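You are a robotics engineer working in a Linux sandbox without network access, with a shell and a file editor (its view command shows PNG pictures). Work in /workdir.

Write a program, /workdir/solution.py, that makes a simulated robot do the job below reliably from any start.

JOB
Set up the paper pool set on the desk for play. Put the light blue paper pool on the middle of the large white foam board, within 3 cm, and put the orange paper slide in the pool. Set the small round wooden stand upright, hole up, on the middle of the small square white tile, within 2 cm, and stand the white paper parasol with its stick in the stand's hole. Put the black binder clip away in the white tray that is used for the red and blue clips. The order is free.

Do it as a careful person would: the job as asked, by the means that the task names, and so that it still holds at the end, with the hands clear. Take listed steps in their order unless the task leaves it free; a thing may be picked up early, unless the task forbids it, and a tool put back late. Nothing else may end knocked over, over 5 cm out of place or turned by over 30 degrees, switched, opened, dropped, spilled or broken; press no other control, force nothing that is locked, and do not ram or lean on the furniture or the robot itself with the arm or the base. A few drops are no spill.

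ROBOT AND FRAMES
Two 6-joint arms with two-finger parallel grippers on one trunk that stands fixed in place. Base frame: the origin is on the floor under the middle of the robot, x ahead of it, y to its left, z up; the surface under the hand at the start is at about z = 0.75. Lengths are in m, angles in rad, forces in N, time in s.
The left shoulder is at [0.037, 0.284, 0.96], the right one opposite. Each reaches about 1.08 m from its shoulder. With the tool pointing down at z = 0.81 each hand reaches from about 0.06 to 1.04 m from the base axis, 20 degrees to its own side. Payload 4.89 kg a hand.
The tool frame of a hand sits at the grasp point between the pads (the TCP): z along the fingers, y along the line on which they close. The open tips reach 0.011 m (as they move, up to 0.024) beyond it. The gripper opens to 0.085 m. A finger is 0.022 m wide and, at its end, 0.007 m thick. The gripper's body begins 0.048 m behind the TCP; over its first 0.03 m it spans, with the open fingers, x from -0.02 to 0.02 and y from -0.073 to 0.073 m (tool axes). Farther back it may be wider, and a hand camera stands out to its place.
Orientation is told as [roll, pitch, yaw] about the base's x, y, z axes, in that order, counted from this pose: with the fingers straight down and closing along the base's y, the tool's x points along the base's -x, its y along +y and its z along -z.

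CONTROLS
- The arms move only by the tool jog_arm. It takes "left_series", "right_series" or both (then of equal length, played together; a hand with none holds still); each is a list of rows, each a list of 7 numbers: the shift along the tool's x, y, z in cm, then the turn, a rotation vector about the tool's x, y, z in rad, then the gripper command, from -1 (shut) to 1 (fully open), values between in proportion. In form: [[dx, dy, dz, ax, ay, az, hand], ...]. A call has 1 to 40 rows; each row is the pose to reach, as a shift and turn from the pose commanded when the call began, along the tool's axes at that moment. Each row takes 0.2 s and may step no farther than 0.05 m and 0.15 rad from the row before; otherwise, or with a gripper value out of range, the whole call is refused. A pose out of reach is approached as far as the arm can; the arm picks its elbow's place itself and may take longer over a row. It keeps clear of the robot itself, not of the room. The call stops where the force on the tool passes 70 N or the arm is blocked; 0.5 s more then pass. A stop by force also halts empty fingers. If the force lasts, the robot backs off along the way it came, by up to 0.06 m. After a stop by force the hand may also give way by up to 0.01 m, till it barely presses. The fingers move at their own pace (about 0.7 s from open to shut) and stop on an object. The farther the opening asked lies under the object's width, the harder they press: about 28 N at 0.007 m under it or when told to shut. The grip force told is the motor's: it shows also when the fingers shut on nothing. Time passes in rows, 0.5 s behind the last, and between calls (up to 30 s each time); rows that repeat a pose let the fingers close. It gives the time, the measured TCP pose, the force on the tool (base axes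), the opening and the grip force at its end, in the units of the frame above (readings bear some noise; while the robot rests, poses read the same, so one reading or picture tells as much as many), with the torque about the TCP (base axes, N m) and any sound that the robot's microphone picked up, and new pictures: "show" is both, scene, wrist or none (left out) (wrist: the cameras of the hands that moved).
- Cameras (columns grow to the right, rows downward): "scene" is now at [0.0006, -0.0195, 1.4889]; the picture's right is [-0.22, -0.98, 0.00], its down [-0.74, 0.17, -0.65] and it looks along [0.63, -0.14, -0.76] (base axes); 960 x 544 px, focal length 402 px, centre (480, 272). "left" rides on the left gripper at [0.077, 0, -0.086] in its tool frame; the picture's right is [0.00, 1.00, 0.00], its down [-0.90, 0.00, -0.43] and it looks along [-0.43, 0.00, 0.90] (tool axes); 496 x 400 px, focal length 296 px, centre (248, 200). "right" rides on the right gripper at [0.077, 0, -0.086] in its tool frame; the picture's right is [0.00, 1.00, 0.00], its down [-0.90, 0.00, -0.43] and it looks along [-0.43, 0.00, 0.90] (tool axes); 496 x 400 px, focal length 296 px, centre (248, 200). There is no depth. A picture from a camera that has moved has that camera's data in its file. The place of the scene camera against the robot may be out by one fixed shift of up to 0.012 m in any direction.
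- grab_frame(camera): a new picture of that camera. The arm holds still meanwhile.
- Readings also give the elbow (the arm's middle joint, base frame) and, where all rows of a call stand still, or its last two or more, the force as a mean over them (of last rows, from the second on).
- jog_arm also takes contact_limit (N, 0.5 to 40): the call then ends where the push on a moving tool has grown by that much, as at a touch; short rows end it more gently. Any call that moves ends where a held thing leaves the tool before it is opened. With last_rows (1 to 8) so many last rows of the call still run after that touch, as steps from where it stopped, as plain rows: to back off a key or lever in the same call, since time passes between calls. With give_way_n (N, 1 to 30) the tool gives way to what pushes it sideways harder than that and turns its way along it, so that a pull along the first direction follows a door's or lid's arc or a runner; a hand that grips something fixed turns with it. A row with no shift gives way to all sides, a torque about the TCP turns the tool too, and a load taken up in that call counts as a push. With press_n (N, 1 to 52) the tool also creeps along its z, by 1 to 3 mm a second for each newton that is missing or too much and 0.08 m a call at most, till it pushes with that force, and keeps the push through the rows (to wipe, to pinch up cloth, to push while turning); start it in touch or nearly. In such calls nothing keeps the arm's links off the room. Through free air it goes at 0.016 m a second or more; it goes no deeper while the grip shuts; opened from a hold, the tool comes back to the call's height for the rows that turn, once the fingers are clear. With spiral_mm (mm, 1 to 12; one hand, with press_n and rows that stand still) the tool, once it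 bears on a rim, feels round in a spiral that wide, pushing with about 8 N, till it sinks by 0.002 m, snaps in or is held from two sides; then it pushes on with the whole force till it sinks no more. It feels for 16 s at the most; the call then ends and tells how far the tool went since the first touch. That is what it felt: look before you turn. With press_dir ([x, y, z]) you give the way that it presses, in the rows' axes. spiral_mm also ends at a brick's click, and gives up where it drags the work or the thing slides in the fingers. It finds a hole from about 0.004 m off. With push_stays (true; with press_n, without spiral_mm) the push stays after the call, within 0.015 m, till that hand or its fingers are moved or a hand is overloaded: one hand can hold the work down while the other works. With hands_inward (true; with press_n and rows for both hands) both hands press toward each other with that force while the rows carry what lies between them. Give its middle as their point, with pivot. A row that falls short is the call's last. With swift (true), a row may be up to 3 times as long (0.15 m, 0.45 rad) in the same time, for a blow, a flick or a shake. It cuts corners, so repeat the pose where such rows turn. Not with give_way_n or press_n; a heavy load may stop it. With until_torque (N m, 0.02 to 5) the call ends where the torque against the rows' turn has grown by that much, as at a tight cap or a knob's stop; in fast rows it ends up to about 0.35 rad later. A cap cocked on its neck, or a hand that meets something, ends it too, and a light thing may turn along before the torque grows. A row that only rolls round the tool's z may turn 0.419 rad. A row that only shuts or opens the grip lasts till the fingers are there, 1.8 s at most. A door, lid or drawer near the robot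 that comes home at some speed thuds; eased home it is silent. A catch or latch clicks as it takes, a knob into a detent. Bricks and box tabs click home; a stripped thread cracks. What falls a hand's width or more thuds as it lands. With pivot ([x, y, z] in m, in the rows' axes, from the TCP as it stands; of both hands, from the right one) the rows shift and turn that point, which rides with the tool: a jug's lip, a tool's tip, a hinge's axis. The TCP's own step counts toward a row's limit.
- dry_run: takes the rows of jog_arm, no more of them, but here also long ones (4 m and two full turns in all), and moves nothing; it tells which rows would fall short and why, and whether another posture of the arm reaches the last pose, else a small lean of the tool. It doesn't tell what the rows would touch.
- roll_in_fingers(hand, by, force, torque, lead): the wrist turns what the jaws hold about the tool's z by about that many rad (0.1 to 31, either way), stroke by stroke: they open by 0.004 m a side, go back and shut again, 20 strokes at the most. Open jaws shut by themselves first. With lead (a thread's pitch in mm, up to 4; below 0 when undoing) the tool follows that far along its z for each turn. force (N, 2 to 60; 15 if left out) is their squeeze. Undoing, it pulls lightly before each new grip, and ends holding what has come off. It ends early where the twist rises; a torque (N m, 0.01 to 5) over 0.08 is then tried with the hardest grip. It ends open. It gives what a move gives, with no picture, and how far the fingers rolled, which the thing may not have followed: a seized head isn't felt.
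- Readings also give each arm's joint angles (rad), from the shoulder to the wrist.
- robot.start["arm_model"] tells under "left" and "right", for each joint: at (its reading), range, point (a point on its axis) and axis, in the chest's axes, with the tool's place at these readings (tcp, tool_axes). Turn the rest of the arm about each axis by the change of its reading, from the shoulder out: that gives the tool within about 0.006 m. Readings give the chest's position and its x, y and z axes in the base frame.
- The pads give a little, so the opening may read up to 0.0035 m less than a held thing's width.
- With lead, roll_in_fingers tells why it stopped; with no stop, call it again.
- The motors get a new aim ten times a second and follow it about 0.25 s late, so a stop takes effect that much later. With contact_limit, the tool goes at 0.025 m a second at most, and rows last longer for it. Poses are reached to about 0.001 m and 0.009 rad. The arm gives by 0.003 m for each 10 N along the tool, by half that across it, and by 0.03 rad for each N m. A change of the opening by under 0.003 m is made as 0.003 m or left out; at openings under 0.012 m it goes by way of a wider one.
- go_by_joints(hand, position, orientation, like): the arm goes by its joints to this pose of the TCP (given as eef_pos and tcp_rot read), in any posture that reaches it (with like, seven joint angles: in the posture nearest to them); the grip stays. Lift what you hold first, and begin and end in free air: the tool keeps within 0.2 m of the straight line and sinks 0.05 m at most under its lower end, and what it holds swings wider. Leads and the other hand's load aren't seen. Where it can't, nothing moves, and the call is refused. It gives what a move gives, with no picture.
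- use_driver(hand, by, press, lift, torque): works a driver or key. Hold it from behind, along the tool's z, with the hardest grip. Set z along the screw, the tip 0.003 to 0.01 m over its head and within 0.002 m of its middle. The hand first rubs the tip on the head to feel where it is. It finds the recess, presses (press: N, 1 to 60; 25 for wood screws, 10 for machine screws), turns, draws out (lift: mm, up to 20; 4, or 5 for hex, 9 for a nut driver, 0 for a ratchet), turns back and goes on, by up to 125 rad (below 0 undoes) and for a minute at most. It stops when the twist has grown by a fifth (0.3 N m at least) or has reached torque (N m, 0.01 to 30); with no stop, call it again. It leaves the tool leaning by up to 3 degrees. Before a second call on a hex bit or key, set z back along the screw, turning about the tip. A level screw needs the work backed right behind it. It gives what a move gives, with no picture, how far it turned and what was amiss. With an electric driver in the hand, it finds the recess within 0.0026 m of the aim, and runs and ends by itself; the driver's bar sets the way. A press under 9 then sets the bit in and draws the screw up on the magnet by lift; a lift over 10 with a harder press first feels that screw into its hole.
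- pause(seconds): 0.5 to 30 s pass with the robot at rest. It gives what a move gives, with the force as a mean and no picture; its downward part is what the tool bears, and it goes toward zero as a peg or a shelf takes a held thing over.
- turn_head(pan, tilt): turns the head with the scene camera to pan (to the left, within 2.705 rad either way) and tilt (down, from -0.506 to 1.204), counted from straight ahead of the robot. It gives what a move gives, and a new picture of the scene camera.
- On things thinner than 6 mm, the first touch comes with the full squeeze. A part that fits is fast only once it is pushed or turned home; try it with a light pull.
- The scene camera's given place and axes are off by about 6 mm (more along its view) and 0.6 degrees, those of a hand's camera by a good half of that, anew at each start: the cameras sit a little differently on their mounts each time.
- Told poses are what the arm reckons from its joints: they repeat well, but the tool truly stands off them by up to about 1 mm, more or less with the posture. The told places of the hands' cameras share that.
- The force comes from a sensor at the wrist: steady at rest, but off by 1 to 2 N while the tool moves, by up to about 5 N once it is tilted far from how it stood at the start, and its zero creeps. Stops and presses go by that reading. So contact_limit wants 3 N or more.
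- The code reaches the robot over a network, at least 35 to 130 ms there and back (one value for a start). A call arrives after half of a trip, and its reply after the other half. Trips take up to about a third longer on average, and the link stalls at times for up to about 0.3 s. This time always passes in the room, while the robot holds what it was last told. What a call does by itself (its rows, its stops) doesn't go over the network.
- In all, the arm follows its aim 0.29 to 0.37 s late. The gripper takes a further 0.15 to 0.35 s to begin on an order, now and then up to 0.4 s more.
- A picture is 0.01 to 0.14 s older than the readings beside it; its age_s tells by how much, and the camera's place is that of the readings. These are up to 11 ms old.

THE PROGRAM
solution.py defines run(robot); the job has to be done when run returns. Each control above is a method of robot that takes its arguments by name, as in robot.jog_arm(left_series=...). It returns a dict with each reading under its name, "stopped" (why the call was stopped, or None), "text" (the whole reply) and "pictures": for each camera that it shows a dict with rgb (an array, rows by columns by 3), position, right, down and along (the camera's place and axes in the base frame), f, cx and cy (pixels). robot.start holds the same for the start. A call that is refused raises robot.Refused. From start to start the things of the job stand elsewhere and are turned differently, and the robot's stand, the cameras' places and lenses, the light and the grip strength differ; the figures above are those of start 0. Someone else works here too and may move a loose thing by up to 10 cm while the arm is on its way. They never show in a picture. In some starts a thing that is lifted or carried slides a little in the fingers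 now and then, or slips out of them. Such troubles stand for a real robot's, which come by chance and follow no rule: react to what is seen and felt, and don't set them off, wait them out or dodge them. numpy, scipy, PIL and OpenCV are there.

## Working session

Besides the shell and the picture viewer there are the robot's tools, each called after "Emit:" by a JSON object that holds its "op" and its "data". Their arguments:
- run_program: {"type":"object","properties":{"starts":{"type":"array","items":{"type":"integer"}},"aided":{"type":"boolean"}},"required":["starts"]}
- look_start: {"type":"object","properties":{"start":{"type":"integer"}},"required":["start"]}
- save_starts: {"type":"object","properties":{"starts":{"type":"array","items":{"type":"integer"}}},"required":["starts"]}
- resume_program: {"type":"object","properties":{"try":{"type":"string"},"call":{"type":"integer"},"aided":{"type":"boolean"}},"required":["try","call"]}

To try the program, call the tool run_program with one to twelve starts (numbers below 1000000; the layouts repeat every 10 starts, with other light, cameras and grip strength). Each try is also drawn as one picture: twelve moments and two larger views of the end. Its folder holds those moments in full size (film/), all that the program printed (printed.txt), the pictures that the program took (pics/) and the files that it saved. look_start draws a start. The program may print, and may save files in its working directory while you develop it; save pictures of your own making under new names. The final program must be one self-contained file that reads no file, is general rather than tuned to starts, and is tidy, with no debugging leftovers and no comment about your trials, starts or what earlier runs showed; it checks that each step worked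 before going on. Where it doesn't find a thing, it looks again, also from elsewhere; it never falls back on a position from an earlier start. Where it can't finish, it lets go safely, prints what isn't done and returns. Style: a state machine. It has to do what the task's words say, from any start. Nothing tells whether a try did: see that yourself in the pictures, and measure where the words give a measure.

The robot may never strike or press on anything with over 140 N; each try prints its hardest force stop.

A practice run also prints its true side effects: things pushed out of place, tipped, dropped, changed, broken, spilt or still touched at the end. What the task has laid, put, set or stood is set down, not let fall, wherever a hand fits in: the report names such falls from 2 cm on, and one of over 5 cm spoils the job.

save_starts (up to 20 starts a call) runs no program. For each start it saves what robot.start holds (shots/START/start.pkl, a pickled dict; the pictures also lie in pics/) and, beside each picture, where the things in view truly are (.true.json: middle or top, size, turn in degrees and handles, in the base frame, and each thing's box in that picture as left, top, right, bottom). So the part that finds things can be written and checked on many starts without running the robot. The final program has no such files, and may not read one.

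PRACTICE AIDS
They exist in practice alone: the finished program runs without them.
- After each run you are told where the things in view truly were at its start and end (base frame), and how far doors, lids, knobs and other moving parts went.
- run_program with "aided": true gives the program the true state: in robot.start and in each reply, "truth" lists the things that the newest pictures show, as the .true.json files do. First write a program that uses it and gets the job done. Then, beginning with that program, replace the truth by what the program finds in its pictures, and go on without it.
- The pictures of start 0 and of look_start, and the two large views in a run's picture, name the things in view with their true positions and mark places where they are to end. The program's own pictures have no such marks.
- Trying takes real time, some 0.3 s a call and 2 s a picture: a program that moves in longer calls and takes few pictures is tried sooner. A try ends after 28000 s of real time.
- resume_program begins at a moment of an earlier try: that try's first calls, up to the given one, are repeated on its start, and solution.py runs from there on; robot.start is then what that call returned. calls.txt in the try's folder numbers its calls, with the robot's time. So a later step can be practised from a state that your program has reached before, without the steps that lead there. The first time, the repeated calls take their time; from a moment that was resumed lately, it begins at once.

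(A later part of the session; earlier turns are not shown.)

```bash
cd /workdir; cat parts/30_picture.py parts/40_things.py parts/50_desk.py
```

```text
# ---------------------------------------------------------------- pictures

def closed(image):
    """The image with its thin dark lines filled in."""
    return cv2.morphologyEx(image, cv2.MORPH_CLOSE, np.ones((7, 7), np.uint8))


class Picture:
    """A camera picture with colours told against the wood of the desk.

    light is the log brightness, cool the log of blue over red, and tint the
    log of magenta over green. Each cue is about 1 on its kind of thing.
    """

    CUES = {
        "white": lambda light, cool, tint: (np.clip(cool / 0.22, 0, 2) * ramp(light, -1.4, -0.9)
                                            * ramp(np.abs(tint), 0.2, 0.12)),
        "pale": lambda light, cool, tint: (np.clip(cool / 0.3, 0, 1.2) * ramp(light, -1.4, -0.9)
                                           * ramp(tint, 0.2, 0.12)),
        "cyan": lambda light, cool, tint: ramp(tint, -0.03, -0.13) * ramp(cool, 0.25, 0.45),
        "orange": lambda light, cool, tint: (np.clip((0.25 * np.minimum(light, 0) - cool) / 0.3, 0, 2)
                                             * ramp(tint, 0.6, 0.4) * ramp(tint, -0.3, -0.18)),
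        "black": lambda light, cool, tint: closed(ramp(light, -0.4, -1.2) * ramp(cool, -0.08, 0.1)
                                                  * ramp(cool, 0.85, 0.65) * ramp(np.abs(tint), 0.35, 0.2)),
        "beech": lambda light, cool, tint: (np.clip(-tint / 0.06, 0, 1.2) * ramp(tint, -0.4, -0.25)
                                            * ramp(cool, 0.32, 0.2)),
        "canopy": lambda light, cool, tint: (np.clip(cool / 0.22, 0, 2) * ramp(tint, -0.06, 0.02)
                                             * ramp(light, -1.6, -1.1)),
        "lilac": lambda light, cool, tint: np.clip(tint / 0.09, 0, 2) * ramp(light, -1.4, -0.9),
        "dark": lambda light, cool, tint: -light / 0.8,
        "coloured": lambda light, cool, tint: closed(np.maximum(ramp(tint, 0.2, 0.4), ramp(cool, 0.65, 0.9))),
        "wire": lambda light, cool, tint: closed(light) + closed(-light),
    }

    def __init__(self, shot, wood=None):
        self.place = np.array(shot["position"], float)
        self.axes = np.array([shot["right"], shot["down"], shot["along"]], float)
        self.f, self.centre = shot["f"], np.array([shot["cx"], shot["cy"]]) - 0.5
        rgb = shot["rgb"].astype(np.float32) + 6
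        r, g, b = np.moveaxis(np.log(cv2.GaussianBlur(rgb, (0, 0), 0.9)), 2, 0)
        raw = np.array([np.log(cv2.GaussianBlur(rgb.mean(2), (0, 0), 0.6)), b - r, r + b - 2 * g])
        self.wood = self.wood_colour(raw) if wood is None else wood.copy()
        bare = (np.abs(raw[1] - self.wood[1]) < 0.08) & (np.abs(raw[2] - self.wood[2]) < 0.05)
        if bare.mean() > 0.05:
            self.wood[0] = np.percentile(raw[0][bare], 65)
        self.channels = raw - self.wood[:, None, None].astype(np.float32)
        self.hidden = np.zeros(raw.shape[1:], np.uint8)
        self.cues = {}

    def wood_colour(self, raw):
        spots = lattice(np.linspace(0.45, 0.95, 50), np.linspace(-0.5, 0.4, 90), [DESK])
        pixels = self.project(spots)[:, None]
        samples = np.hstack([self.sample(channel, pixels) for channel in raw])
        samples = samples[~np.isnan(samples[:, 0])]
        samples = samples[samples[:, 0] > np.percentile(samples[:, 0], 80) - 0.7]
        typical = np.percentile(samples[:, 1], 30)
        return np.median(samples[np.abs(samples[:, 1] - typical) < 0.1], axis=0)

    def depth(self, points):
        return np.maximum((points - self.place) @ self.axes[2], 0.01)

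    def project(self, points):
        across = (points - self.place) @ self.axes[:2].T
        return self.centre + self.f * across / self.depth(points)[..., None]

    def hide(self, corners):
        """Leave out what lies behind this convex body."""
        hull = cv2.convexHull(self.project(corners).round().astype(np.int32))
        cv2.fillConvexPoly(self.hidden, hull, 1)
        self.cues.clear()

    def cue(self, name):
        if name not in self.cues:
            values = self.CUES[name](*self.channels)
            self.cues[name] = np.where(self.hidden, np.nan, values).astype(np.float32)
        return self.cues[name]

    @staticmethod
    def sample(image, pixels):
        """Values at a table of pixels; NaN where nothing is seen."""
        pixels = np.clip(pixels, -9, 9999).astype(np.float32)
        return np.vstack([cv2.remap(image, pixels[k:k + 30000], None, cv2.INTER_LINEAR,
                                    borderMode=cv2.BORDER_CONSTANT, borderValue=np.nan)
                          for k in range(0, len(pixels), 30000)])

    def values(self, name, points):
        """A cue where these points appear; NaN for those out of sight."""
        return self.sample(self.cue(name), self.project(points)[None])[0]


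class HandCamera:
    """A hand's camera, its place corrected by where it sees its own open fingers."""

    def __init__(self, arm):
        self.arm = arm
        first = Picture(arm.robot.start["pictures"][arm.side])
        self.wood = first.wood
        self.shift = self.shift_from_fingers(first)

    def shift_from_fingers(self, picture):
        half = self.arm.gap / 2
        edges = np.array([[(0.0105, half + 0.002, 0.01), (0.0105, half + 0.006, 0.01)],
                          [(0.007, half, 0.01), (-0.007, half, 0.01)],
                          [(-0.0105, half, 0.004), (-0.0105, half, -0.02)]])
        edges = np.vstack([edges, edges[:, ::-1] * [1, -1, 1]])
        spots = edges[:, :1] + np.linspace(0, 1, 8)[:, None] * (edges[:, 1:] - edges[:, :1])
        dark = np.minimum(-picture.channels[0], 1.0)

        def score(shifts, gap):
            pixels = picture.project(self.arm.pose.points(spots - shifts[:, None, None]))
            along = pixels[:, :, -1:] - pixels[:, :, :1]
            inward = gap * along[..., ::-1] * [1, -1] / np.linalg.norm(along, axis=-1, keepdims=True)
            inner, outer = (picture.sample(dark, (pixels + s * inward).reshape(len(shifts), -1, 2))
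                            for s in (1, -1))
            return np.nan_to_num(np.tanh(inner - outer)).mean(1)

        trials = lattice(*[np.arange(-0.014, 0.0141, 0.001)] * 3)
        shift, fit = climb(lambda s: score(s, 1.2), trials[np.argmax(score(trials, 2.5))], [0.0005] * 3)
        return shift if fit > 0.25 else np.zeros(3)

    def correct(self, shot):
        arm = self.arm
        picture = Picture(shot, self.wood)
        picture.place += arm.pose.R @ self.shift
        half, tip = arm.gap / 2, tip_reach(arm.gap)
        pad = lattice([-0.012, 0.012], [half - 0.001, half + 0.009], [tip - 0.001, tip - 0.042])
        back = lattice([-0.015, 0.015], [half + 0.002, half + 0.017], [tip - 0.018, tip - 0.045])
        link = np.vstack([lattice([-0.014, 0.016], [half + 0.002, half + 0.028], [tip - 0.041]),
                          lattice([-0.014, 0.016], [0.012, 0.075], [-0.06])])
        for body in (pad, back, link):
            for side in (1, -1):
                picture.hide(arm.pose.points(body * [1, side, 1]))
        return picture

    def take(self):
        return self.correct(self.arm.robot.grab_frame(camera=self.arm.side)["pictures"][self.arm.side])


# ---------------------------------------------------------------- things

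Part = namedtuple("Part", "corners cue weight half")
"""A convex piece of a thing: its corners, its cue, its say in a match, its half thickness."""


class Thing:
    """A thing's look (parts, main one first) and its body (points on its surface).

    grain is the step of a search for it, period the turn that leaves it looking
    the same, and top the height at which other things rest on or in it.
    """

    def __init__(self, name, parts, body, grain, period, top=None):
        self.name, self.parts, self.body = name, parts, body
        self.grain, self.period, self.top = grain, period, top
        self.radius = np.linalg.norm(body[:, :2], axis=1).max()
        self.half = np.abs(parts[0].corners[:, :2]).max(0)


class Find(namedtuple("Find", "thing place yaw score")):
    """Where a thing was seen, and how well it matched."""

    @property
    def pose(self):
        return Pose(self.place, turn(UP, self.yaw))

    @property
    def body(self):
        return self.pose.points(self.thing.body)

    def covers(self, points, margin=0.0):
        return bool((np.abs(self.pose.local(points)[..., :2]) < self.thing.half + margin).all())

    def inside(self, margin, z):
        """Points spread over the footprint, at a height above its bottom."""
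        xs, ys = (np.arange(margin - half, half - margin, 0.003) for half in self.thing.half)
        return self.pose.points(lattice(xs, ys, [z]))


def posed(parts, pose):
    return [part._replace(corners=pose.points(part.corners)) for part in parts]


STAND_HEIGHT, HOLE_DEPTH = 0.026, 0.022
STAND_TOP = Part(rings((0.015, STAND_HEIGHT), (0.015, STAND_HEIGHT - 0.004)), "beech", 0.5, 0.005)
HOLE = Part(rings((0.004, STAND_HEIGHT)), "dark", 0.45, 0.003)

CLIP_WEDGE = mirrored([(-0.0095, 0.016, 0.001), (-0.0095, 0.016, 0.014), (0.0095, 0.016, 0.0075)])
WIRE_LOOP = rings((0.0065, 0.001), (0.0045, 0.001)) - 0.0195 * X
CLIP_BODY = np.vstack([fence(0.019, 0.032, 0.0, 0.014), WIRE_LOOP[:16:2], rings((0.006, 0.022), count=8) - 0.0125 * X])

CANOPY = Part(np.vstack([rings((0.036, 0.084)), 0.105 * UP]), "canopy", 0.45, 0.008)
FINIAL = Part(rings((0.0025, 0.105), (0.0025, 0.114), count=8), "lilac", 0.2, 0.002)
SLEEVE = Part(rings((0.0028, 0.0), (0.0028, 0.008), count=8), "lilac", 0.2, 0.002)
STICK = Part(rings((0.002, 0.01), (0.002, 0.05), count=8), "beech", 0.15, 0.0018)
LYING = Pose(np.array([-0.08, 0.0, 0.0025]), turn(Y, np.radians(66.7)))
"""The foot and the axes of the parasol as it lies on its rim."""

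BOARD = Thing("foam board", [Part(rectangle(0.24, 0.17, 0.005), "pale", 1, 0.05)],
              fence(0.24, 0.17, 0.005), 0.012, np.pi, top=0.005)
TILE = Thing("tile", [Part(rectangle(0.07, 0.07, 0.006), "white", 1, 0.02)],
             fence(0.07, 0.07, 0.006), 0.006, np.pi / 2, top=0.006)
TRAY = Thing("tray", [Part(rectangle(0.168, 0.088, 0.022), "white", 1, 0.03)],
             np.vstack([fence(0.17, 0.09, 0.022), fence(0.156, 0.076, 0.02)]), 0.009, np.pi, top=0.004)
POOL = Thing("pool", [Part(rectangle(0.166, 0.139, 0.034), "cyan", 1, 0.04)],
             fence(0.166, 0.139, 0.0, 0.034), 0.012, np.pi, top=0.001)
SLIDE = Thing("slide",
              [Part(mirrored([(-0.062, 0.019, 0.007), (-0.062, 0.0145, 0.0), (0.04, 0.018, 0.026),
                              (0.05, 0.0135, 0.021), (0.062, 0.014, 0.007), (0.055, 0.014, 0.0)]),
                    "orange", 1, 0.012)],
              fence(0.124, 0.036, 0.0, 0.024), 0.007, 2 * np.pi)
CLIP = Thing("black clip", [Part(CLIP_WEDGE, "black", 1, 0.007)], CLIP_BODY, 0.004, 2 * np.pi)
OTHER_CLIP = Thing("coloured clip", [Part(CLIP_WEDGE, "coloured", 1, 0.007)], CLIP_BODY, 0.004, 2 * np.pi)
STAND = Thing("stand", [Part(rings((0.021, 0.001), (0.015, STAND_HEIGHT)), "beech", 0.55, 0.012), HOLE],
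              rings((0.021, 0.0), (0.015, STAND_HEIGHT), (0.005, STAND_HEIGHT)), 0.004, 0)
PARASOL = Thing("parasol", posed([CANOPY, FINIAL, SLEEVE, STICK], LYING),
                LYING.points(np.vstack([rings((0.037, 0.084), (0.02, 0.095), count=24),
                                        lattice([0], [0], np.linspace(0, 0.114, 16))])), 0.006, 2 * np.pi)
THINGS = (BOARD, TRAY, POOL, TILE, SLIDE, CLIP, STAND, PARASOL)


# ---------------------------------------------------------------- fitting things to pictures

SIDES = np.array([level(heading)[:2] for heading in around(36)])
PROBES = (np.arange(36) + 0.5) / 36


def outline(pixels):
    """Evenly spread points and outward normals on the convex hull of each set of pixels."""
    corners = np.take_along_axis(pixels, (pixels @ SIDES.T).argmax(1)[..., None], 1)
    edges = np.roll(corners, -1, 1) - corners
    lengths = np.linalg.norm(edges, axis=2) + 1e-6
    ends = np.cumsum(lengths, 1)
    walked = PROBES * ends[:, -1:]
    index = (ends[:, None] < walked[..., None]).sum(2)
    rows = np.arange(len(pixels))[:, None]
    along = edges[rows, index] / lengths[rows, index, None]
    past = walked - (ends - lengths)[rows, index]
    return corners[rows, index] + past[..., None] * along, along[..., ::-1] * [1, -1]


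def contrast(picture, part, poses, spread):
    """How a part at poses (x, y, z, yaw) stands out along its outline: -1 to 1, NaN if unseen."""
    spin = Rotation.from_rotvec(poses[:, 3:] * UP).as_matrix()
    points = poses[:, None, :3] + part.corners @ spin.transpose(0, 2, 1)
    edge, normal = outline(picture.project(points))
    scale = picture.f / picture.depth(points.mean(1))[:, None, None]
    outward = np.maximum(spread * scale, 1.5)
    inward = np.minimum(outward, part.half * scale)
    cue = picture.cue(part.cue)
    inner, outer = picture.sample(cue, edge - inward * normal), picture.sample(cue, edge + outward * normal)
    return np.tanh(1.6 * (inner - outer))


def match(picture, parts, poses, spread, needed=0.7):
    """How well parts match at poses, up to 1; less than the needed share in view scores less."""
    total = np.zeros(len(poses))
    for part in parts:
        values = contrast(picture, part, poses, spread)
        seen = np.maximum((~np.isnan(values)).sum(1), needed * len(PROBES))
        total += part.weight * np.nansum(values, 1) / seen
    return total / sum(part.weight for part in parts)


def judge(picture, thing, pose, needed):
    """The match of a thing at one pose, lessened where a stretch of its outline is missing."""
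    spread = min(0.6 * thing.grain, 0.005)
    score = match(picture, thing.parts, pose[None], spread, needed)[0]
    values = np.nan_to_num(contrast(picture, thing.parts[0], pose[None], spread)[0], nan=score)
    weakest = np.mean([np.roll(values, k) for k in range(7)], axis=0).min()
    return 0.7 * score + 0.3 * min(weakest, score)


def refine(picture, thing, place, yaw, reach, swing, needed=0.7):
    """The best fit of a thing within a reach and a swing of a pose."""
    grain = min(thing.grain / 2, 0.004)
    tick = min(grain / thing.radius, 0.1) if thing.period else 0.0
    shifts = np.arange(-reach, reach + 1e-6, max(grain, reach / 4))
    turns = np.arange(-swing, swing, 1.3 * tick) if tick else [0.0]
    poses = np.r_[place, yaw] + lattice(shifts, shifts, [0.0], turns)
    scores = match(picture, thing.parts, poses, 1.4 * max(grain, reach / 4), needed)
    starts = [poses[np.argmax(scores)]]
    if swing > np.pi / 2:
        opposite = np.cos(poses[:, 3] - starts[0][3]) < 0
        starts.append(poses[np.argmax(np.where(opposite, scores, -1))])

    def score(trials):
        return sum(match(picture, thing.parts, trials, spread, needed) for spread in (0.0012, 1.2 * grain))

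    fits = [climb(score, start, [grain / 2, grain / 2, 0, tick / 2]) for start in starts]
    pose, _ = max(fits, key=lambda fit: fit[1])
    return Find(thing, pose[:3], pose[3], judge(picture, thing, pose, needed))


def search(picture, thing, area, z):
    """The best few fits of a thing within an area, at the height of a surface."""
    main = thing.parts[0]
    spots = lattice(*[np.arange(low, high, thing.grain) for low, high in area.T], [z])
    middle = main.corners.mean(0)
    core = rings((1.2 * main.half, middle[2]), count=8)
    cover = np.nan_to_num(picture.sample(picture.cue(main.cue), picture.project(spots[:, None] + core)))
    cover = np.minimum(cover, 1).mean(1)
    size = np.linalg.norm(main.corners[:, :2], axis=1).max()
    yaws = np.arange(0, thing.period, 1.6 * thing.grain / size) if thing.period else np.zeros(1)
    order = np.argsort(-cover)[:20000 // len(yaws)]
    spots = spots[order[cover[order] > 0.3]]
    if not len(spots):
        return []
    poses = np.c_[np.repeat(spots, len(yaws), 0), np.tile(yaws, len(spots))]
    scores = np.hstack([match(picture, [main], poses[k:k + 4000], thing.grain)
                        for k in range(0, len(poses), 4000)])
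    finds = []
    while len(finds) < 3 and scores.max() > max(0.25, *[0.7 * find.score for find in finds], 0):
        best = poses[np.argmax(scores)]
        swing = np.pi if thing.period > np.pi else 0.2
        finds.append(refine(picture, thing, best[:3], best[3], thing.grain, swing))
        scores[np.linalg.norm(poses[:, :2] - best[:2], axis=1) < max(0.03, 0.6 * size)] = 0
    return finds


def wires_behind(picture, find):
    """A clip looks much the same both ways round; the loop of its wire tells which is right."""
    both = [find, find._replace(yaw=find.yaw + np.pi)]
    best = max(both, key=lambda way: np.nansum(picture.values("wire", way.pose.points(WIRE_LOOP))))
    return refine(picture, find.thing, best.place, best.yaw, 0.004, 0.1)


def sight(picture, parts, origin, reach):
    """How far parts appear shifted across the line of sight: the two axes, the shift, the match."""
    ray = unit(origin + parts[0].corners.mean(0) - picture.place)
    side = unit(np.cross(ray, UP))
    axes = np.array([side, np.cross(side, ray)])

    def score(shifts, spread=0.001):
        return match(picture, parts, np.c_[origin + shifts @ axes, np.zeros(len(shifts))], spread)

    trials = lattice(*[np.arange(-reach, reach, 0.001)] * 2)
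    shift, fit = climb(score, trials[np.argmax(score(trials, 0.002))], [0.0005] * 2)
    return axes, shift, fit


# ---------------------------------------------------------------- the desk

LIKELY, SURE = 0.35, 0.5


class Desk:
    """What is known about the things on the desk."""

    def __init__(self):
        self.finds = {}
        self.fixtures = {}

    def floor(self, thing, place):
        """The height of the surface on which a thing would rest there."""
        if thing in (BOARD, TILE, TRAY):
            return DESK
        return max([DESK] + [find.place[2] + base.top for base, find in self.finds.items()
                             if base.top and base is not thing and find.covers(place)])

    def posts(self, without=None):
        """Points on all that a hand has to keep clear of."""
        bodies = [find.body for thing, find in self.finds.items() if thing is not without]
        return np.vstack([np.empty((0, 3)), *bodies, *self.fixtures.values()])

    @staticmethod
    def coloured(picture, points):
        return points[picture.values("coloured", points) > 0.5]

    def plausible(self, picture, find):
        """The tray holds coloured clips, the black clip is none, the tile is no part of a larger thing."""
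        if find.thing is TRAY:
            return len(self.coloured(picture, find.inside(0.008, 0.012))) > 15
        if find.thing is CLIP:
            middle = find.inside(0.003, 0.01)
            beside = picture.values("black", find.pose.points(fence(0.042, 0.054, 0.007)))
            return (len(self.coloured(picture, middle)) < 0.3 * len(middle)
                    and (find.place[2] > DESK or (beside < 0.6).mean() > 0.85))
        if find.thing is TILE:
            return not any(self.finds[base].covers(find.place) for base in (BOARD, TRAY) if base in self.finds)
        return True

    def spot(self, picture, thing, near=None, reach=0.14):
        """The best fit of a thing in a picture, near a place or anywhere; None if there is none."""
        area = DESK_AREA if near is None else near[:2] + [[-reach], [reach]]
        z = DESK if near is None else self.floor(thing, near)
        finds = []
        for find in search(picture, thing, area, z):
            rise = self.floor(thing, find.place) - z
            if abs(rise) > 0.001:
                find = refine(picture, thing, find.place + rise * UP, find.yaw, 0.006, 0.1)
            if find.score > LIKELY and self.plausible(picture, find):
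                finds.append(wires_behind(picture, find) if thing is CLIP else find)
        return max(finds, key=lambda find: find.score, default=None)

    def trusts(self, find):
        """A poorer match will do where a good one was before."""
        known = self.finds.get(find.thing)
        return find.score > SURE or (known and known.score > SURE and apart(known.place, find.place) < 0.012)

    def note(self, picture, find):
        known = self.finds.get(find.thing)
        if known and apart(known.place, find.place) < 0.012:
            find = find._replace(score=max(find.score, known.score))
        self.finds[find.thing] = find
        if find.thing is TRAY:
            clips = search(picture, OTHER_CLIP, find.place[:2] + [[-0.08], [0.08]], DESK + TRAY.top)
            self.fixtures[TRAY] = np.vstack([self.coloured(picture, find.inside(0.008, 0.012)),
                                             *[wires_behind(picture, clip).body for clip in clips]])

    def free_spots(self, thing):
        """Bare places for a thing, from the middle of the desk outward."""
        spots = lattice(np.arange(0.5, 0.8, 0.04), np.arange(-0.28, 0.29, 0.04), [DESK])
        posts = self.posts(without=thing)
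        free = [spot for spot in spots if self.floor(thing, spot) == DESK
                and clearance(spot[None], posts) > thing.radius + 0.02]
        return sorted(free, key=lambda spot: apart(spot, spots.mean(0)))
```

```bash
cd /workdir; cat parts/60_steps.py parts/65_insert.py
```

```text
# ---------------------------------------------------------------- the steps of the job

Grip = namedtuple("Grip", "pose effort")
"""A tool pose in a thing's own frame, and how much less it is liked than the best."""


def pinches(point, closing, down, width, leans, effort=0.0):
    """Grips with the finger tips at a point, leaning in the plane of the pads."""
    for lean in leans:
        z = turn(closing, lean) @ down
        tips = point - 0.011 * abs(np.sin(lean)) * down
        for y in (closing, -closing):
            axes = np.column_stack([np.cross(y, z), y, z])
            yield Grip(Pose(tips - tip_reach(width) * z, axes), effort + 2 * abs(lean))


class Step:
    """Putting one thing on or into its base."""

    words = thing = base = None
    opening = None      # of the jaws before and after the grip
    held = None         # the least and the most that the jaws are open while they hold the thing
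    tolerance = None
    press = 0.001       # how far the hand may go on below where the thing should land

    def grips(self):
        raise NotImplementedError

    def goals(self, desk):
        """The poses in which the thing may end: on the middle of the base and in line with it."""
        base = desk.finds[self.base]
        return [Pose(base.place + self.base.top * UP, turn(UP, base.yaw + yaw)) for yaw in around(2)]

    def in_place(self, find, base):
        return apart(find.place, base.place) < self.tolerance

    def is_done(self, desk, picture):
        base = desk.finds[self.base]
        find = desk.spot(picture, self.thing, base.place, self.base.radius)
        if not find or not desk.trusts(find):
            return False
        desk.note(picture, find)
        return self.in_place(find, base)


class PoolStep(Step):
    words, thing, base = "put the pool on the middle of the board", POOL, BOARD
    opening, held, tolerance = 0.03, (0.0005, 0.008), 0.02

    def grips(self):
        """By the middle of a wall, rather a long one."""
        for outward, distance, effort in ((Y, 0.067, 0), (-Y, 0.067, 0), (X, 0.081, 1), (-X, 0.081, 1)):
            down = -unit(UP + 0.05 * outward)
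            yield from pinches(distance * outward + 0.015 * UP, np.cross(down, np.cross(outward, UP)),
                               down, 0.0, (0, 0.2, -0.2, 0.4, -0.4), effort)


class SlideStep(Step):
    words, thing, base = "put the slide in the pool", SLIDE, POOL
    opening, held, press = 0.02, (0.0005, 0.008), -0.001

    def grips(self):
        """By one of the side rails, which flare outward from the sloping bed."""
        bed = turn(Y, np.radians(-10.3))
        for side in (1, -1):
            rail = bed @ turn(X, -side * np.radians(28))
            root = np.array([0.009, side * 0.0132, 0.0134])
            yield from pinches(root + 0.001 * rail[:, 2], rail[:, 1], -rail[:, 2], 0.0, (0, 0.2, -0.2))

    def goals(self, desk):
        """Along the pool, a little aside to leave room for the leaning hand."""
        return [goal.shifted(aside * goal.R[:, 1]) for goal in super().goals(desk) for aside in (0.016, -0.016)]

    def in_place(self, find, base):
        return base.covers(find.body, 0.002)


class ClipStep(Step):
    words, thing, base = "put the black clip in the tray", CLIP, TRAY
    opening, held = 0.044, (0.01, 0.038)

    def grips(self):
        """By its two ends."""
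        return pinches(0.003 * UP, Y, -UP, 0.032, (0, 0.25, -0.25, 0.5, -0.5))

    def goals(self, desk):
        """The roomiest places between the clips that are there."""
        tray = desk.finds[TRAY]
        posts = np.vstack([tray.body, desk.fixtures[TRAY]])
        needs = np.vstack([CLIP.body, fence(0.022, self.opening + 0.014, 0.003)])
        spots = lattice(np.arange(-0.06, 0.061, 0.003), [-0.004, 0, 0.004], [TRAY.top])
        poses = [tray.pose @ Pose(spot, turn(UP, half + yaw))
                 for spot in spots for half in around(2) for yaw in (-0.5, -0.25, 0, 0.25, 0.5)]
        room = np.array([clearance(pose.points(needs), posts) for pose in poses])
        return [poses[k] for k in np.argsort(-room)[:6] if room[k] > room.max() - 0.001]

    def in_place(self, find, base):
        return base.covers(find.place, -0.01)


class StandStep(Step):
    words, thing, base = "set the stand upright on the middle of the tile", STAND, TILE
    opening, held, tolerance = 0.048, (0.018, 0.033), 0.012

    def grips(self):
        """By its waist, from any side."""
        for heading in around(16)[:8]:
            yield from pinches(0.011 * UP, level(heading), -UP, 0.022, (0, 0.3, -0.3))

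    def goals(self, desk):
        return [Pose(desk.finds[TILE].place + TILE.top * UP, turn(UP, yaw)) for yaw in around(8)]


class ParasolStep(Step):
    words, thing, base = "stand the parasol in the stand's hole", PARASOL, STAND
    opening, held = 0.03, (0.0015, 0.007)

    def grips(self):
        """By the stick, short of the canopy, with the finger tips just past it."""
        point = LYING.points(0.038 * UP)
        for lean in (0.07, 0.14, 0.21, 0.35, 0.5):
            down = turn(Y, -lean) @ -UP
            yield from pinches(point + 0.006 * down, Y, down, 0.0, (0,), 5 * lean)

    def goals(self, desk):
        """Upright with its foot on the mouth of the hole, held from any side."""
        mouth = desk.finds[STAND].place + STAND_HEIGHT * UP
        upright = Pose(-LYING.p @ LYING.R, LYING.R.T)
        return [Pose(mouth, turn(UP, yaw)) @ upright for yaw in around(36)]

    def is_done(self, desk, picture):
        bottom = desk.finds[STAND].place + (STAND_HEIGHT - HOLE_DEPTH) * UP
        _, shift, fit = sight(picture, [CANOPY, FINIAL], bottom, 0.022)
        desk.fixtures.pop(PARASOL, None)
        if fit < LIKELY:
            return False
        desk.finds.pop(PARASOL, None)
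        desk.fixtures[PARASOL] = bottom + rings((0.05, 0.09), (0.03, 0.1), (0.012, 0.115), count=24)
        return True


STEPS = (PoolStep(), SlideStep(), ClipStep(), StandStep(), ParasolStep())


# ---------------------------------------------------------------- planning

HOVER = 0.065

Plan = namedtuple("Plan", "arm grip goal cost")


def crowding(points, posts):
    """A cost that grows as points come close to the posts."""
    return 4 * ramp(clearance(points, posts), 0.014, 0.002) ** 2


def best_plan(step, start, goals, posts, arms, busy):
    """The best arm, grip and goal for moving a step's thing from a pose; None if none will do."""
    hand = hand_body(step.opening)
    bulk = hand[hand[:, 2] < -0.03]

    def strain(arm, pose):
        """The cost of having the tool there; infinite where it cannot be."""
        if (not all(arm.reaches(near) for near in (pose, pose.shifted(HOVER * UP)))
                or pose.points(bulk)[:, 2].min() < DESK + 0.012):
            return np.inf
        return 3 * max(0.0, arm.stretch(pose) - 0.75) + 0.5 * arm.stretch(pose)

    best = Plan(None, None, None, np.inf)
    for grip in sorted(step.grips(), key=lambda grip: grip.effort):
        for arm in arms:
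            pick = start @ grip.pose
            cost = grip.effort + strain(arm, pick) + 0.15 * abs(arm.twist(pick)) + 0.4 * (arm is not busy)
            if cost < best.cost:
                cost += crowding(pick.points(hand), posts)
            for goal in goals if cost < best.cost else ():
                put = goal @ grip.pose
                total = cost + strain(arm, put) + 0.2 * abs(arm.twist(put) - arm.twist(pick))
                if total < best.cost:
                    total += crowding(put.points(hand), posts)
                if total < best.cost:
                    best = Plan(arm, grip.pose, goal, total)
    return best if best.arm else None


def carry_stops(arm, points, goal, posts):
    """The lowest way to take the hand with its load (points) from here to above a goal pose."""
    start, routes = arm.pose, []
    across = level(heading_of(goal.p - start.p) + np.pi / 2)
    poses = arm.path([start, goal], 0.01)
    middle = poses[len(poses) // 2]
    for bend in (0.0, 0.07, -0.07, 0.14, -0.14):
        stops = [start, middle.shifted(bend * across), goal]
        if bend == 0 or (arm.reaches(stops[1]) and 0.45 < stops[1].p[0] < 0.85):
            lift = max(headroom(pose.points(points), posts) for pose in arm.path(stops, 0.02))
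            lift = max(lift + 0.009, 0.02)
            routes.append((lift + 0.08 * abs(bend), [stop.shifted(lift * UP) for stop in stops]))
    return min(routes, key=lambda route: route[0])[1]


# ---------------------------------------------------------------- the parasol into its hole

class Insertion:
    """One arm holds the parasol over the hole; the other's camera guides it from two sides."""

    def __init__(self, holder, watcher, grip, stand):
        self.holder, self.watcher, self.stand = holder, watcher, stand
        self.parasol = Pose(grip.local(LYING.p), grip.R.T @ LYING.R)    # its foot, in the tool frame
        self.mouth = stand + STAND_HEIGHT * UP
        self.headings = self.choose_headings()
        self.heading = None

    def view(self, heading):
        return viewpoint(self.mouth + 0.015 * UP, heading, 0.215, 0.62, slant=0.38)

    def choose_headings(self):
        """Two lines of sight about square to each other and well away from the holding hand."""
        direct = heading_of(self.mouth - self.watcher.shoulder)
        held_from = heading_of(self.holder.pose.R[:, 2])
        usable = [heading for heading in direct + np.linspace(-1.2, 1.2, 25)
                  if self.watcher.reaches(self.view(heading)) and np.cos(heading - held_from) < 0.15]
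        pairs = [(a, b) for a in usable for b in usable if b - a > 0.6]
        if not pairs:
            raise Trouble("the other camera cannot get a view of the hole")
        return list(min(pairs, key=lambda pair: abs(pair[1] - pair[0] - 1.4) + abs(np.mean(pair) - direct) / 2))

    def look_from(self, heading):
        if self.heading is None:
            self.watcher.travel(self.view(heading).backed(0.04))
            self.watcher.move(self.view(heading))
        elif heading != self.heading:
            self.watcher.move(*[self.view(h) for h in np.linspace(self.heading, heading, 6)], step=0.04)
        self.heading = heading
        return self.watcher.camera.take()

    def stand_shift(self, picture):
        axes, shift, fit = sight(picture, [STAND_TOP, HOLE], self.stand, 0.009)
        if fit < 0.25:
            raise Trouble("the stand is no longer where it was seen")
        return shift @ axes

    def offset(self, pictures, parts, reach):
        """How far parts of the parasol are from where they are believed to be, told against the stand."""
        parasol = self.holder.pose @ self.parasol
        parts = posed(parts, Pose(np.zeros(3), parasol.R))
        rows, shifts = [], []
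        for picture, bias in pictures:
            axes, shift, fit = sight(picture, parts, parasol.p + bias, reach)
            if fit < 0.2:
                raise Trouble("the parasol is not seen in the fingers")
            rows.append(axes * [[1.0], [0.3]])
            shifts.append(shift * [1.0, 0.3])
        return np.linalg.lstsq(np.vstack(rows), np.hstack(shifts), rcond=None)[0]

    def measure(self):
        """Find how the parasol sits in the fingers; returns how far its foot was out."""
        self.headings.sort(key=lambda heading: heading != self.heading)
        pictures = [self.look_from(heading) for heading in self.headings]
        pictures = [(picture, self.stand_shift(picture)) for picture in pictures]
        believed = self.holder.pose @ self.parasol
        foot = self.offset(pictures, [SLEEVE, STICK._replace(corners=rings((0.002, 0.009), (0.002, 0.022)))], 0.014)
        top = self.offset(pictures, [CANOPY, FINIAL], 0.022)
        tilt = Rotation.from_rotvec(np.cross(believed.R[:, 2], top - foot) / 0.1).as_matrix()
        hand = self.holder.pose
        self.parasol = Pose(hand.local(believed.p + foot), hand.R.T @ tilt @ believed.R)
        return np.linalg.norm(foot[:2])

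    def above_hole(self, height):
        """The tool pose that has the parasol upright with its foot at a height over the mouth."""
        hand = self.holder.pose
        lean = np.cross(hand.R @ self.parasol.R[:, 2], UP)
        axes = Rotation.from_rotvec(lean * (np.linalg.norm(lean) > 0.04)).as_matrix() @ hand.R
        return Pose(self.mouth + height * UP - axes @ self.parasol.p, axes)

    def align(self, height):
        for _ in range(4):
            goal = self.above_hole(height)
            if np.linalg.norm((self.holder.pose @ self.parasol).p - self.mouth - height * UP) < 0.0006:
                break
            self.holder.move(goal, step=0.01)

    def run(self):
        self.measure()
        for _ in range(5):
            self.align(0.005)
            if self.measure() > 0.003:
                continue
            self.align(0.002)
            left = self.holder.feel(self.holder.pose.shifted(-HOLE_DEPTH * UP), step=0.0025)
            self.stand_shift(self.watcher.camera.take())
            if left < 0.008:
                return
            self.holder.move(self.holder.pose.shifted((HOLE_DEPTH - left + 0.004) * UP), step=0.008)
        raise Trouble("the stick did not go into the hole")
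```

```bash
cd /workdir; cat parts/70_job.py; cat dev/spy.py; cat dev/lib.py dev/show.py; nproc
```

```text
# ---------------------------------------------------------------- the state machine

class State(Enum):
    SURVEY = auto()
    NEXT_STEP = auto()
    INSPECT = auto()
    PICK = auto()
    CARRY = auto()
    SET_DOWN = auto()
    INSERT = auto()
    RELEASE = auto()
    RECOVER = auto()
    FINISH = auto()
    END = auto()


class Job:
    """Each state is a method of the same name that returns the next state."""

    OVERVIEW = [(0.52, -0.25), (0.8, -0.22), (0.8, 0.15), (0.52, 0.15)]
    MORE_VIEWS = [(0.66, -0.05), (0.45, -0.05), (0.9, -0.03), (0.66, -0.42),
                  (0.45, -0.45), (0.88, -0.35), (0.66, 0.33), (0.88, 0.28)]
    ASIDES = (0.0, 0.9, -0.9)       # glare or a shadow may spoil the view from one side
    MAX_TRIES = 7

    def __init__(self, robot):
        self.robot = robot
        self.arms = [Arm(robot, "left"), Arm(robot, "right")]
        self.arm = None             # the arm that is out over the desk
        self.desk = Desk()
        self.queue = []             # the steps still to inspect in this round
        self.changed = True         # whether a thing was handled in this round
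        self.placed = set()         # the steps whose things were let go at their goals
        self.done = set()
        self.tries = Counter()
        self.step = None
        self.plan = None            # set while the fingers are at a thing
        self.origin = None          # the tool pose at which the held thing was taken
        self.relay = False          # whether the held thing only goes to a better place for picking

    def run(self):
        state = State.SURVEY
        while state is not State.END:
            try:
                state = getattr(self, state.name.lower())()
            except (Trouble, self.robot.Refused) as trouble:
                print(f"{state.name}: {trouble}")
                state = {State.RECOVER: State.FINISH, State.FINISH: State.END}.get(state, State.RECOVER)
        for step in STEPS:
            print("done:" if step in self.done else "NOT done:", step.words)

    # ------------------------------------------------------------ looking

    def other(self, arm):
        return self.arms[arm is self.arms[0]]

    def use(self, arm):
        """Make room for an arm by parking the other one."""
        if arm is not self.arm:
            self.other(arm).park()
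            self.arm = arm
        return arm

    def look_at(self, place, distance, lean=0.0, aside=0.0):
        """A picture of a place, by the arm that is out if it reaches it well."""
        views = []
        for arm in self.arms:
            heading = heading_of(place - arm.shoulder) + aside
            for more in (0.0, 0.15, 0.3, 0.45, 0.6):
                pose = viewpoint(place, heading, distance + 0.1 * max(0, more - 0.2), lean + more)
                if arm.reaches(pose, spare=0.05):
                    views.append((more + 0.3 * arm.stretch(pose) + 0.25 * (arm is not self.arm), arm, pose))
        if not views:
            raise Trouble("a place is out of the cameras' reach")
        _, arm, pose = min(views, key=lambda view: view[0])
        self.use(arm).jaws_aim = FULL_GAP
        arm.travel(pose)
        return arm.camera.take()

    def overview(self, spot):
        return self.look_at(np.array([*spot, DESK]), 0.36)

    def guesses(self, thing):
        """Places where a thing may be: the last known one, then what a search of the desk shows."""
        spots = self.OVERVIEW + self.MORE_VIEWS
        if thing in self.desk.finds:
            last = self.desk.finds[thing].place
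            spots = sorted(spots, key=lambda spot: apart(spot, last))
            yield last
        for spot in spots:
            find = self.desk.spot(self.overview(spot), thing)
            if find:
                yield find.place

    def locate(self, thing, lean=0.0, first=0):
        """Find a thing and have it in the middle of a close picture, which is returned."""
        distance = max(0.25 + 0.07 * lean, 2.4 * thing.radius)
        for place in self.guesses(thing):
            for turn_count, aside in enumerate(np.roll(self.ASIDES, -first)):
                picture = self.look_at(place, distance, max(lean, abs(aside) / 6), aside)
                find = self.desk.spot(picture, thing, place)
                if find and apart(find.place, place) < 0.06 and self.desk.trusts(find):
                    self.desk.note(picture, find)
                    return picture
                if find:
                    place = find.place
                elif turn_count:
                    break
        self.desk.finds.pop(thing, None)
        raise Trouble(f"the {thing.name} was not found")

    def still_there(self, thing, needed):
        """Fit a thing anew from where the hand is; it must be where it was."""
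        was = self.desk.finds[thing]
        find = refine(self.arm.camera.take(), thing, was.place, was.yaw, 0.006, 0.12, needed)
        if find.score < 0.25:
            raise Trouble(f"the {thing.name} is no longer where it was seen")
        return find

    def base_is_there(self, load):
        """Whether the base still shows where it was seen, as far as the load lets it be seen."""
        base = self.desk.finds[self.step.base]
        picture = self.arm.camera.take()
        picture.hide(load)
        values = picture.values("pale", base.inside(0.008, base.thing.top))
        return (values < 0.3).sum() < 0.4 * (~np.isnan(values)).sum() + 20

    def holds(self):
        low, high = self.step.held
        return low < self.arm.gap < high

    # ------------------------------------------------------------ states

    def survey(self):
        """Get a first idea of where everything is."""
        for spot in self.OVERVIEW:
            picture = self.overview(spot)
            for thing in THINGS:
                find, known = self.desk.spot(picture, thing), self.desk.finds.get(thing)
                if find and (not known or find.score > known.score):
                    self.desk.note(picture, find)
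        return State.NEXT_STEP

    def next_step(self):
        """Go round all the steps until a whole round finds nothing to do."""
        if not self.queue:
            if not self.changed:
                return State.FINISH
            self.queue, self.changed = list(STEPS), False
        self.step = self.queue[0]
        if self.tries[self.step] > self.MAX_TRIES:
            self.queue.pop(0)
            return State.NEXT_STEP
        return State.INSPECT

    def inspect(self):
        """Look at the step's base, and see whether its thing is in place."""
        step = self.step
        self.done.discard(step)
        self.tries[step] += 1
        lean = 0.45 if step.base in (TILE, STAND) else 0.0
        views = range(len(self.ASIDES) if step in self.placed else 1)
        if any(step.is_done(self.desk, self.locate(step.base, lean, view)) for view in views):
            self.done.add(step)
            self.tries[step] -= 1
        elif self.tries[step] <= self.MAX_TRIES and not (step.thing is STAND and PARASOL in self.desk.fixtures):
            return State.PICK
        self.queue.pop(0)
        return State.NEXT_STEP

    def choose_plan(self):
        """Straight to the goal if an arm can do that, else by way of a free spot on the desk."""
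        step = self.step
        start, goals = self.desk.finds[step.thing].pose, step.goals(self.desk)
        posts = self.desk.posts(without=step.thing)

        def plan_for(origin, ends):
            return best_plan(step, origin, ends, posts, self.arms, self.arm)

        plan = plan_for(start, goals)
        self.relay = plan is None
        for spot in self.desk.free_spots(step.thing)[:4] if self.relay else ():
            halts = [Pose(spot, turn(UP, yaw)) for yaw in around(8)]
            plan = plan or plan_for(start, [halt for halt in halts if plan_for(halt, goals)])
        if not plan:
            raise Trouble(f"no arm can move the {step.thing.name} from where it is")
        return plan

    def pick(self):
        """Go down to the thing in stages, with a look at each, and grip it."""
        thing = self.step.thing
        self.placed.discard(self.step)
        self.locate(thing)
        plan = self.choose_plan()
        arm = self.use(plan.arm)
        arm.jaws_aim = self.step.opening
        arm.travel((self.desk.finds[thing].pose @ plan.grip).backed(HOVER))
        self.desk.finds[thing] = self.still_there(thing, 0.5)
        grasp = self.desk.finds[thing].pose @ plan.grip
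        self.plan, self.changed = plan, True
        for pose in (grasp.backed(0.03), grasp):
            if arm.feel(pose) > 0.004:
                raise Trouble(f"the fingers met something on the way to the {thing.name}")
            self.still_there(thing, 0.15)
        arm.jaws(0.0)
        if not self.holds():
            raise Trouble(f"the jaws did not take the {thing.name}")
        self.origin = arm.pose
        return State.CARRY

    def load(self):
        """The held thing's body in the tool frame."""
        return self.plan.grip.local(self.step.thing.body)

    def carry_to(self, pose):
        points = np.vstack([hand_body(self.arm.gap), self.load()])
        posts = self.desk.posts(without=self.step.thing)
        stops = carry_stops(self.arm, points, pose, posts)
        self.arm.move(stops[0], step=0.015)
        self.arm.move(*stops[1:], step=0.025)
        if not self.holds():
            raise Trouble(f"the {self.step.thing.name} has left the fingers")

    def carry(self):
        self.carry_to(self.plan.goal @ self.plan.grip)
        if self.relay:
            return State.SET_DOWN
        if self.step.thing is PARASOL:
            return State.INSERT
        if not self.base_is_there(self.arm.pose.points(self.load())):
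            raise Trouble(f"the {self.step.base.name} is no longer where it was seen")
        return State.SET_DOWN

    def set_down(self):
        if self.arm.feel((self.plan.goal @ self.plan.grip).shifted(-self.step.press * UP)) > 0.014:
            raise Trouble(f"the {self.step.thing.name} met something above its place")
        if not self.relay:
            self.placed.add(self.step)
        return State.RELEASE

    def insert(self):
        Insertion(self.arm, self.other(self.arm), self.plan.grip, self.desk.finds[STAND].place).run()
        self.placed.add(self.step)
        return State.RELEASE

    def release(self):
        """Open the jaws and draw them back along the fingers, though never downward."""
        arm, thing = self.arm, self.step.thing
        if thing in self.desk.finds:
            place = arm.pose.points(self.plan.grip.local(np.zeros(3)))
            place[2] = self.desk.floor(thing, place)
            yaw = heading_of(arm.pose.R @ self.plan.grip.R[0])
            self.desk.finds[thing] = self.desk.finds[thing]._replace(place=place, yaw=yaw)
        self.plan = self.origin = None
        arm.jaws(max(self.step.opening, arm.jaws_aim, arm.gap + 0.008 * (arm.jaws_aim == 0)))
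        back = -arm.pose.R[:, 2]
        arm.move(arm.pose.shifted(0.075 * unit(back * [1, 1, 0]) if back[2] < 0.5 else 0.04 * back))
        self.other(arm).park()
        return State.NEXT_STEP

    def recover(self):
        """Put back what is still held, clear the hands and take the step up again."""
        if self.step is None:
            return State.NEXT_STEP
        if self.step.thing is PARASOL and self.queue[:1] == [self.step]:
            self.queue.insert(0, STEPS[STEPS.index(self.step) - 1])
        if not self.plan:
            return State.NEXT_STEP
        self.other(self.arm).park()
        if self.origin and self.holds():
            try:
                self.carry_to(self.origin)
                self.arm.feel(self.origin)
            except Trouble as trouble:
                print(f"RECOVER: {trouble}")
        return State.RELEASE

    def finish(self):
        """Let go safely of anything still held, and take both hands away."""
        if self.plan:
            if self.holds():
                self.arm.feel(self.arm.pose.shifted((DESK - self.arm.pose.p[2]) * UP))
            self.release()
        for arm in self.arms:
            arm.park()
        return State.END


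def run(robot):
    Job(robot).run()


# ================= dev logging =================
import pickle as _pk, time as _tm
_LOG=open('log.txt','w'); _REC=[]; _S={'n':0,'clock':0,'truth':[]}
def _log(*a):
    print('%6.1f'%_S['clock'],*a,file=_LOG); _LOG.flush()
_NM={BOARD:'foam base board',TILE:'drip tile',TRAY:'clip tray',POOL:'paper pool',SLIDE:'paper slide',CLIP:'binder clip',STAND:'wooden parasol stand',PARASOL:'paper parasol'}
def _err(f):
    if f is None: return 'none'
    s='%s %.2f (%.3f %.3f %.3f) %4.0f'%(f.thing.name,f.score,*f.place,np.degrees(f.yaw))
    c=[t for t in _S['truth'] if t['name']==_NM[f.thing] and 'centre' in t]
    if c:
        q=f.pose.points(np.array([-0.028,0,0])) if f.thing is PARASOL else f.pose.points(np.array([0.006,0,0])) if f.thing is SLIDE else f.place
        t=min(c,key=lambda t:apart(t['centre'],q)); e=(q-t['centre'])*1000
        s+=' err %.0f %.0f'%(e[0],e[1])
        if f.thing in (CLIP,POOL): s+=' yawerr %.0f'%((np.degrees(f.yaw)-t['yaw'])%360-180)
    return s
class _W:
    def __init__(s,robot): s.r=robot; s.start=robot.start; s.Refused=robot.Refused; _pk.dump({k:v for k,v in robot.start.items()},open('start.pkl','wb'))
    def __getattr__(s,n):
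        f=getattr(s.r,n)
        def g(**k):
            r=f(**k); _S['n']+=1; _S['clock']=r.get('clock',_S['clock'])
            if n=='grab_frame': _S['truth']=r.get('truth',[])
            if n=='jog_arm':
                h='left' if 'left_series' in k else 'right'
                ex=[l for l in r['text'].split('\n') if any(w in l.lower() for w in ('sound','short','heard'))]
                if r['stopped'] or ex or 'contact_limit' in k or len(k[h+'_series'])==1:
                    _log('      jog#%d'%_S['n'],h,len(k[h+'_series']),r[h+'_eef_pos'],'gap',r[h+'_finger_gap'],r[h+'_grip_force'],'F',r[h+'_ft_force'],r['stopped'] or '',ex or '')
            return r
        return g
def _wrap(owner,name,after=None,before=None):
    f=owner[name] if isinstance(owner,dict) else getattr(owner,name)
    def g(*a,**k):
        if before: before(*a,**k)
        try: r=f(*a,**k)
        except Trouble as e:
            if before: _log('  TROUBLE',name,e)
            raise
        if after: after(r,*a,**k)
        return r
    if isinstance(owner,dict): owner[name]=g
    else: setattr(owner,name,g)
for _s in State:
    if _s is not State.END: _wrap(Job,_s.name.lower(),before=lambda j,_n=_s.name:_n=='NEXT_STEP' or _log(_n,j.step.thing.name if j.step else ''))
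def _took(r,c):
    _REC.append(dict(n=_S['n'],side=c.arm.side,p=c.arm.pose.p,R=c.arm.pose.R,gap=c.arm.gap,truth=_S['truth'],finds={k.name:tuple(v[1:]) for k,v in _S['job'].desk.finds.items()}))
    _pk.dump(_REC,open('rec.pkl','wb')); _log('   pic %03d_%s'%(_S['n'],c.arm.side))
_wrap(HandCamera,'take',_took)
_wrap(Desk,'spot',lambda r,d,p,t,*a,**k:(r or a) and _log('     spot',t.name if r is None else '',_err(r)))
_wrap(Job,'still_there',lambda r,*a:_log('     still',_err(r)))
_wrap(Job,'choose_plan',lambda r,j:_log('     plan',r.arm.side,'cost %.2f'%r.cost,'goal',r.goal.p.round(3),'relay' if j.relay else ''))
_wrap(Job,'base_is_there',lambda r,*a:_log('     base there',r))
_wrap(globals(),'carry_stops',lambda r,a,*x:_log('     lift %.3f'%(r[0].p[2]-a.pose.p[2])))
_wrap(globals(),'sight',lambda r,p,parts,*a:_log('     sight',parts[0].cue,(r[1]*1000).round(1),'%.2f'%r[2]))
_wrap(Insertion,'offset',lambda r,*a:_log('     offset',(r*1000).round(1)))
_wrap(Arm,'feel',lambda r,*a,**k:_log('     feel left %.1f'%(r*1000)))
def run(robot):
    np.set_printoptions(suppress=True)
    t0=_tm.time(); job=_S['job']=Job(_W(robot)); _log('cam shifts',[(a.camera.shift*1000).round(1) for a in job.arms]); job.run(); _log('END real %.0f s, calls %d'%(_tm.time()-t0,_S['n']))
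import sys, json, glob, os, pickle, time
for f in sorted(glob.glob('parts/[0-7]*.py')): exec(compile(open(f).read(),f,'exec'))
np.set_printoptions(precision=4,suppress=True,linewidth=200)
def load(path):
    c=json.load(open(path+'.json')); c['rgb']=cv2.imread(path+'.png')[:,:,::-1].copy(); return c
class Rb:
    Refused=KeyError
    def __init__(s,n): s.start=pickle.load(open(f'shots/{n}/start.pkl' if isinstance(n,int) else n,'rb'))
def pose_from_shot(arm,shot,gap):
    r,d,a=(np.array(shot[k]) for k in('right','down','along'))
    x=-0.902*d-0.431*a; z=-0.431*d+0.902*a
    R=np.column_stack([unit(x),unit(r),unit(z)]); arm.pose=Pose(np.array(shot['position'])-R@np.array([0.0765,0,-0.0857]),R); arm.gap=gap
def pic(arm,path,gap=0.085):
    s=load(path); pose_from_shot(arm,s,gap); p=arm.camera.correct(s); p.rgb=s['rgb']; return p
NAMES={'foam base board':BOARD,'drip tile':TILE,'clip tray':TRAY,'paper pool':POOL,'paper slide':SLIDE,'binder clip':CLIP,'wooden parasol stand':STAND,'paper parasol':PARASOL}
def truths(s):
    T={}
    for k in (s,(s+10)%20):
      for c in('scene','left','right'):
        for t in json.load(open(f'shots/{k}/pics/000_{c}.true.json'))['things']:
            if 'centre' not in t and 'top' not in t: continue
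            p=np.array(t.get('centre',t.get('top')))
            if t['name'] in NAMES and not(t['name']=='binder clip' and p[2]>.76):
                th=NAMES[t['name']]; yaw=np.radians(t.get('yaw',-23.4)); p[2]=DESK
                if th is PARASOL: yaw=0.467; p=p+0.028*level(yaw)
                if th is SLIDE: p=p-0.006*level(yaw)
                if th is CLIP: yaw+=np.pi
                T[th]=Find(th,p,yaw,1)
    return T
def draw(p,finds,path,sc=2,parts=None):
    im=cv2.resize(p.rgb[:,:,::-1].copy(),None,fx=sc,fy=sc,interpolation=cv2.INTER_CUBIC)
    for f in finds:
        if f is None: continue
        for part in f.thing.parts:
            px=(p.project(f.pose.points(part.corners))+0.5)*sc-0.5
            cv2.polylines(im,[cv2.convexHull((px*16).astype(np.int32))],True,(0,255,0),1,cv2.LINE_AA,4)
        cv2.putText(im,'%s %.2f'%(f.thing.name,f.score),tuple(int(v) for v in px.min(0)),0,0.5,(0,255,255),1)
    if path: cv2.imwrite(path,im)
    return im
class Run:
    def __init__(s,name):
        s.dir=glob.glob(f'runs/{name}*')[0]; s.rec={r['n']:r for r in pickle.load(open(s.dir+'/rec.pkl','rb'))}
        fs=sorted((f[:-4] for f in glob.glob(s.dir+'/pics/*.png') if '/000_' not in f),key=lambda f:int(f.split('/')[-1].split('_')[0]))
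        for r,f in zip(s.rec.values(),fs): r['file']=f
        s._arms={}
    def arm(s,side):
        if side not in s._arms: s._arms[side]=Arm(Rb(s.dir+'/start.pkl'),side)
        return s._arms[side]
    def pic(s,n):
        r=s.rec[n]; a=s.arm(r['side']); a.pose=Pose(r['p'],r['R']); a.gap=r['gap']; sh=load(r['file']); p=a.camera.correct(sh); p.rgb=sh['rgb']; return p
    def desk(s,n):
        d=Desk(); by={t.name:t for t in THINGS}; d.finds={by[k]:Find(by[k],*v) for k,v in s.rec[n]['finds'].items()}; return d
def sheet(ims,cols,path='view/a.png'):
    ims=list(ims)
    while len(ims)%cols: ims.append(ims[0]*0)
    cv2.imwrite(path,np.vstack([np.hstack(ims[i:i+cols]) for i in range(0,len(ims),cols)]))
def label(im,t): cv2.putText(im,t,(4,14),0,0.5,(0,255,0),1); return im
# show.py cols scale run:n[,n..] ...
exec(open('dev/lib.py').read())
ims=[]
for a in sys.argv[3:]:
    name,ns=a.split(':'); R=Run(name)
    for n in ns.split(','):
        im=cv2.imread(R.rec[int(n)]['file']+'.png'); sc=float(sys.argv[2])
        ims.append(label(cv2.resize(im,None,fx=sc,fy=sc,interpolation=cv2.INTER_CUBIC if sc>1 else cv2.INTER_AREA),f'{name}:{n}'))
sheet(ims,int(sys.argv[1]))
2
```

```bash
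cd /workdir; /usr/bin/env python3 dev/show.py 4 1 007_start308:121,123,125,131,139,143,146,154,157,159,161,187; ls runs/007_start308
```

```text
calls.txt
film
film.png
log.txt
pics
printed.txt
rec.pkl
solution.py
start.pkl
```

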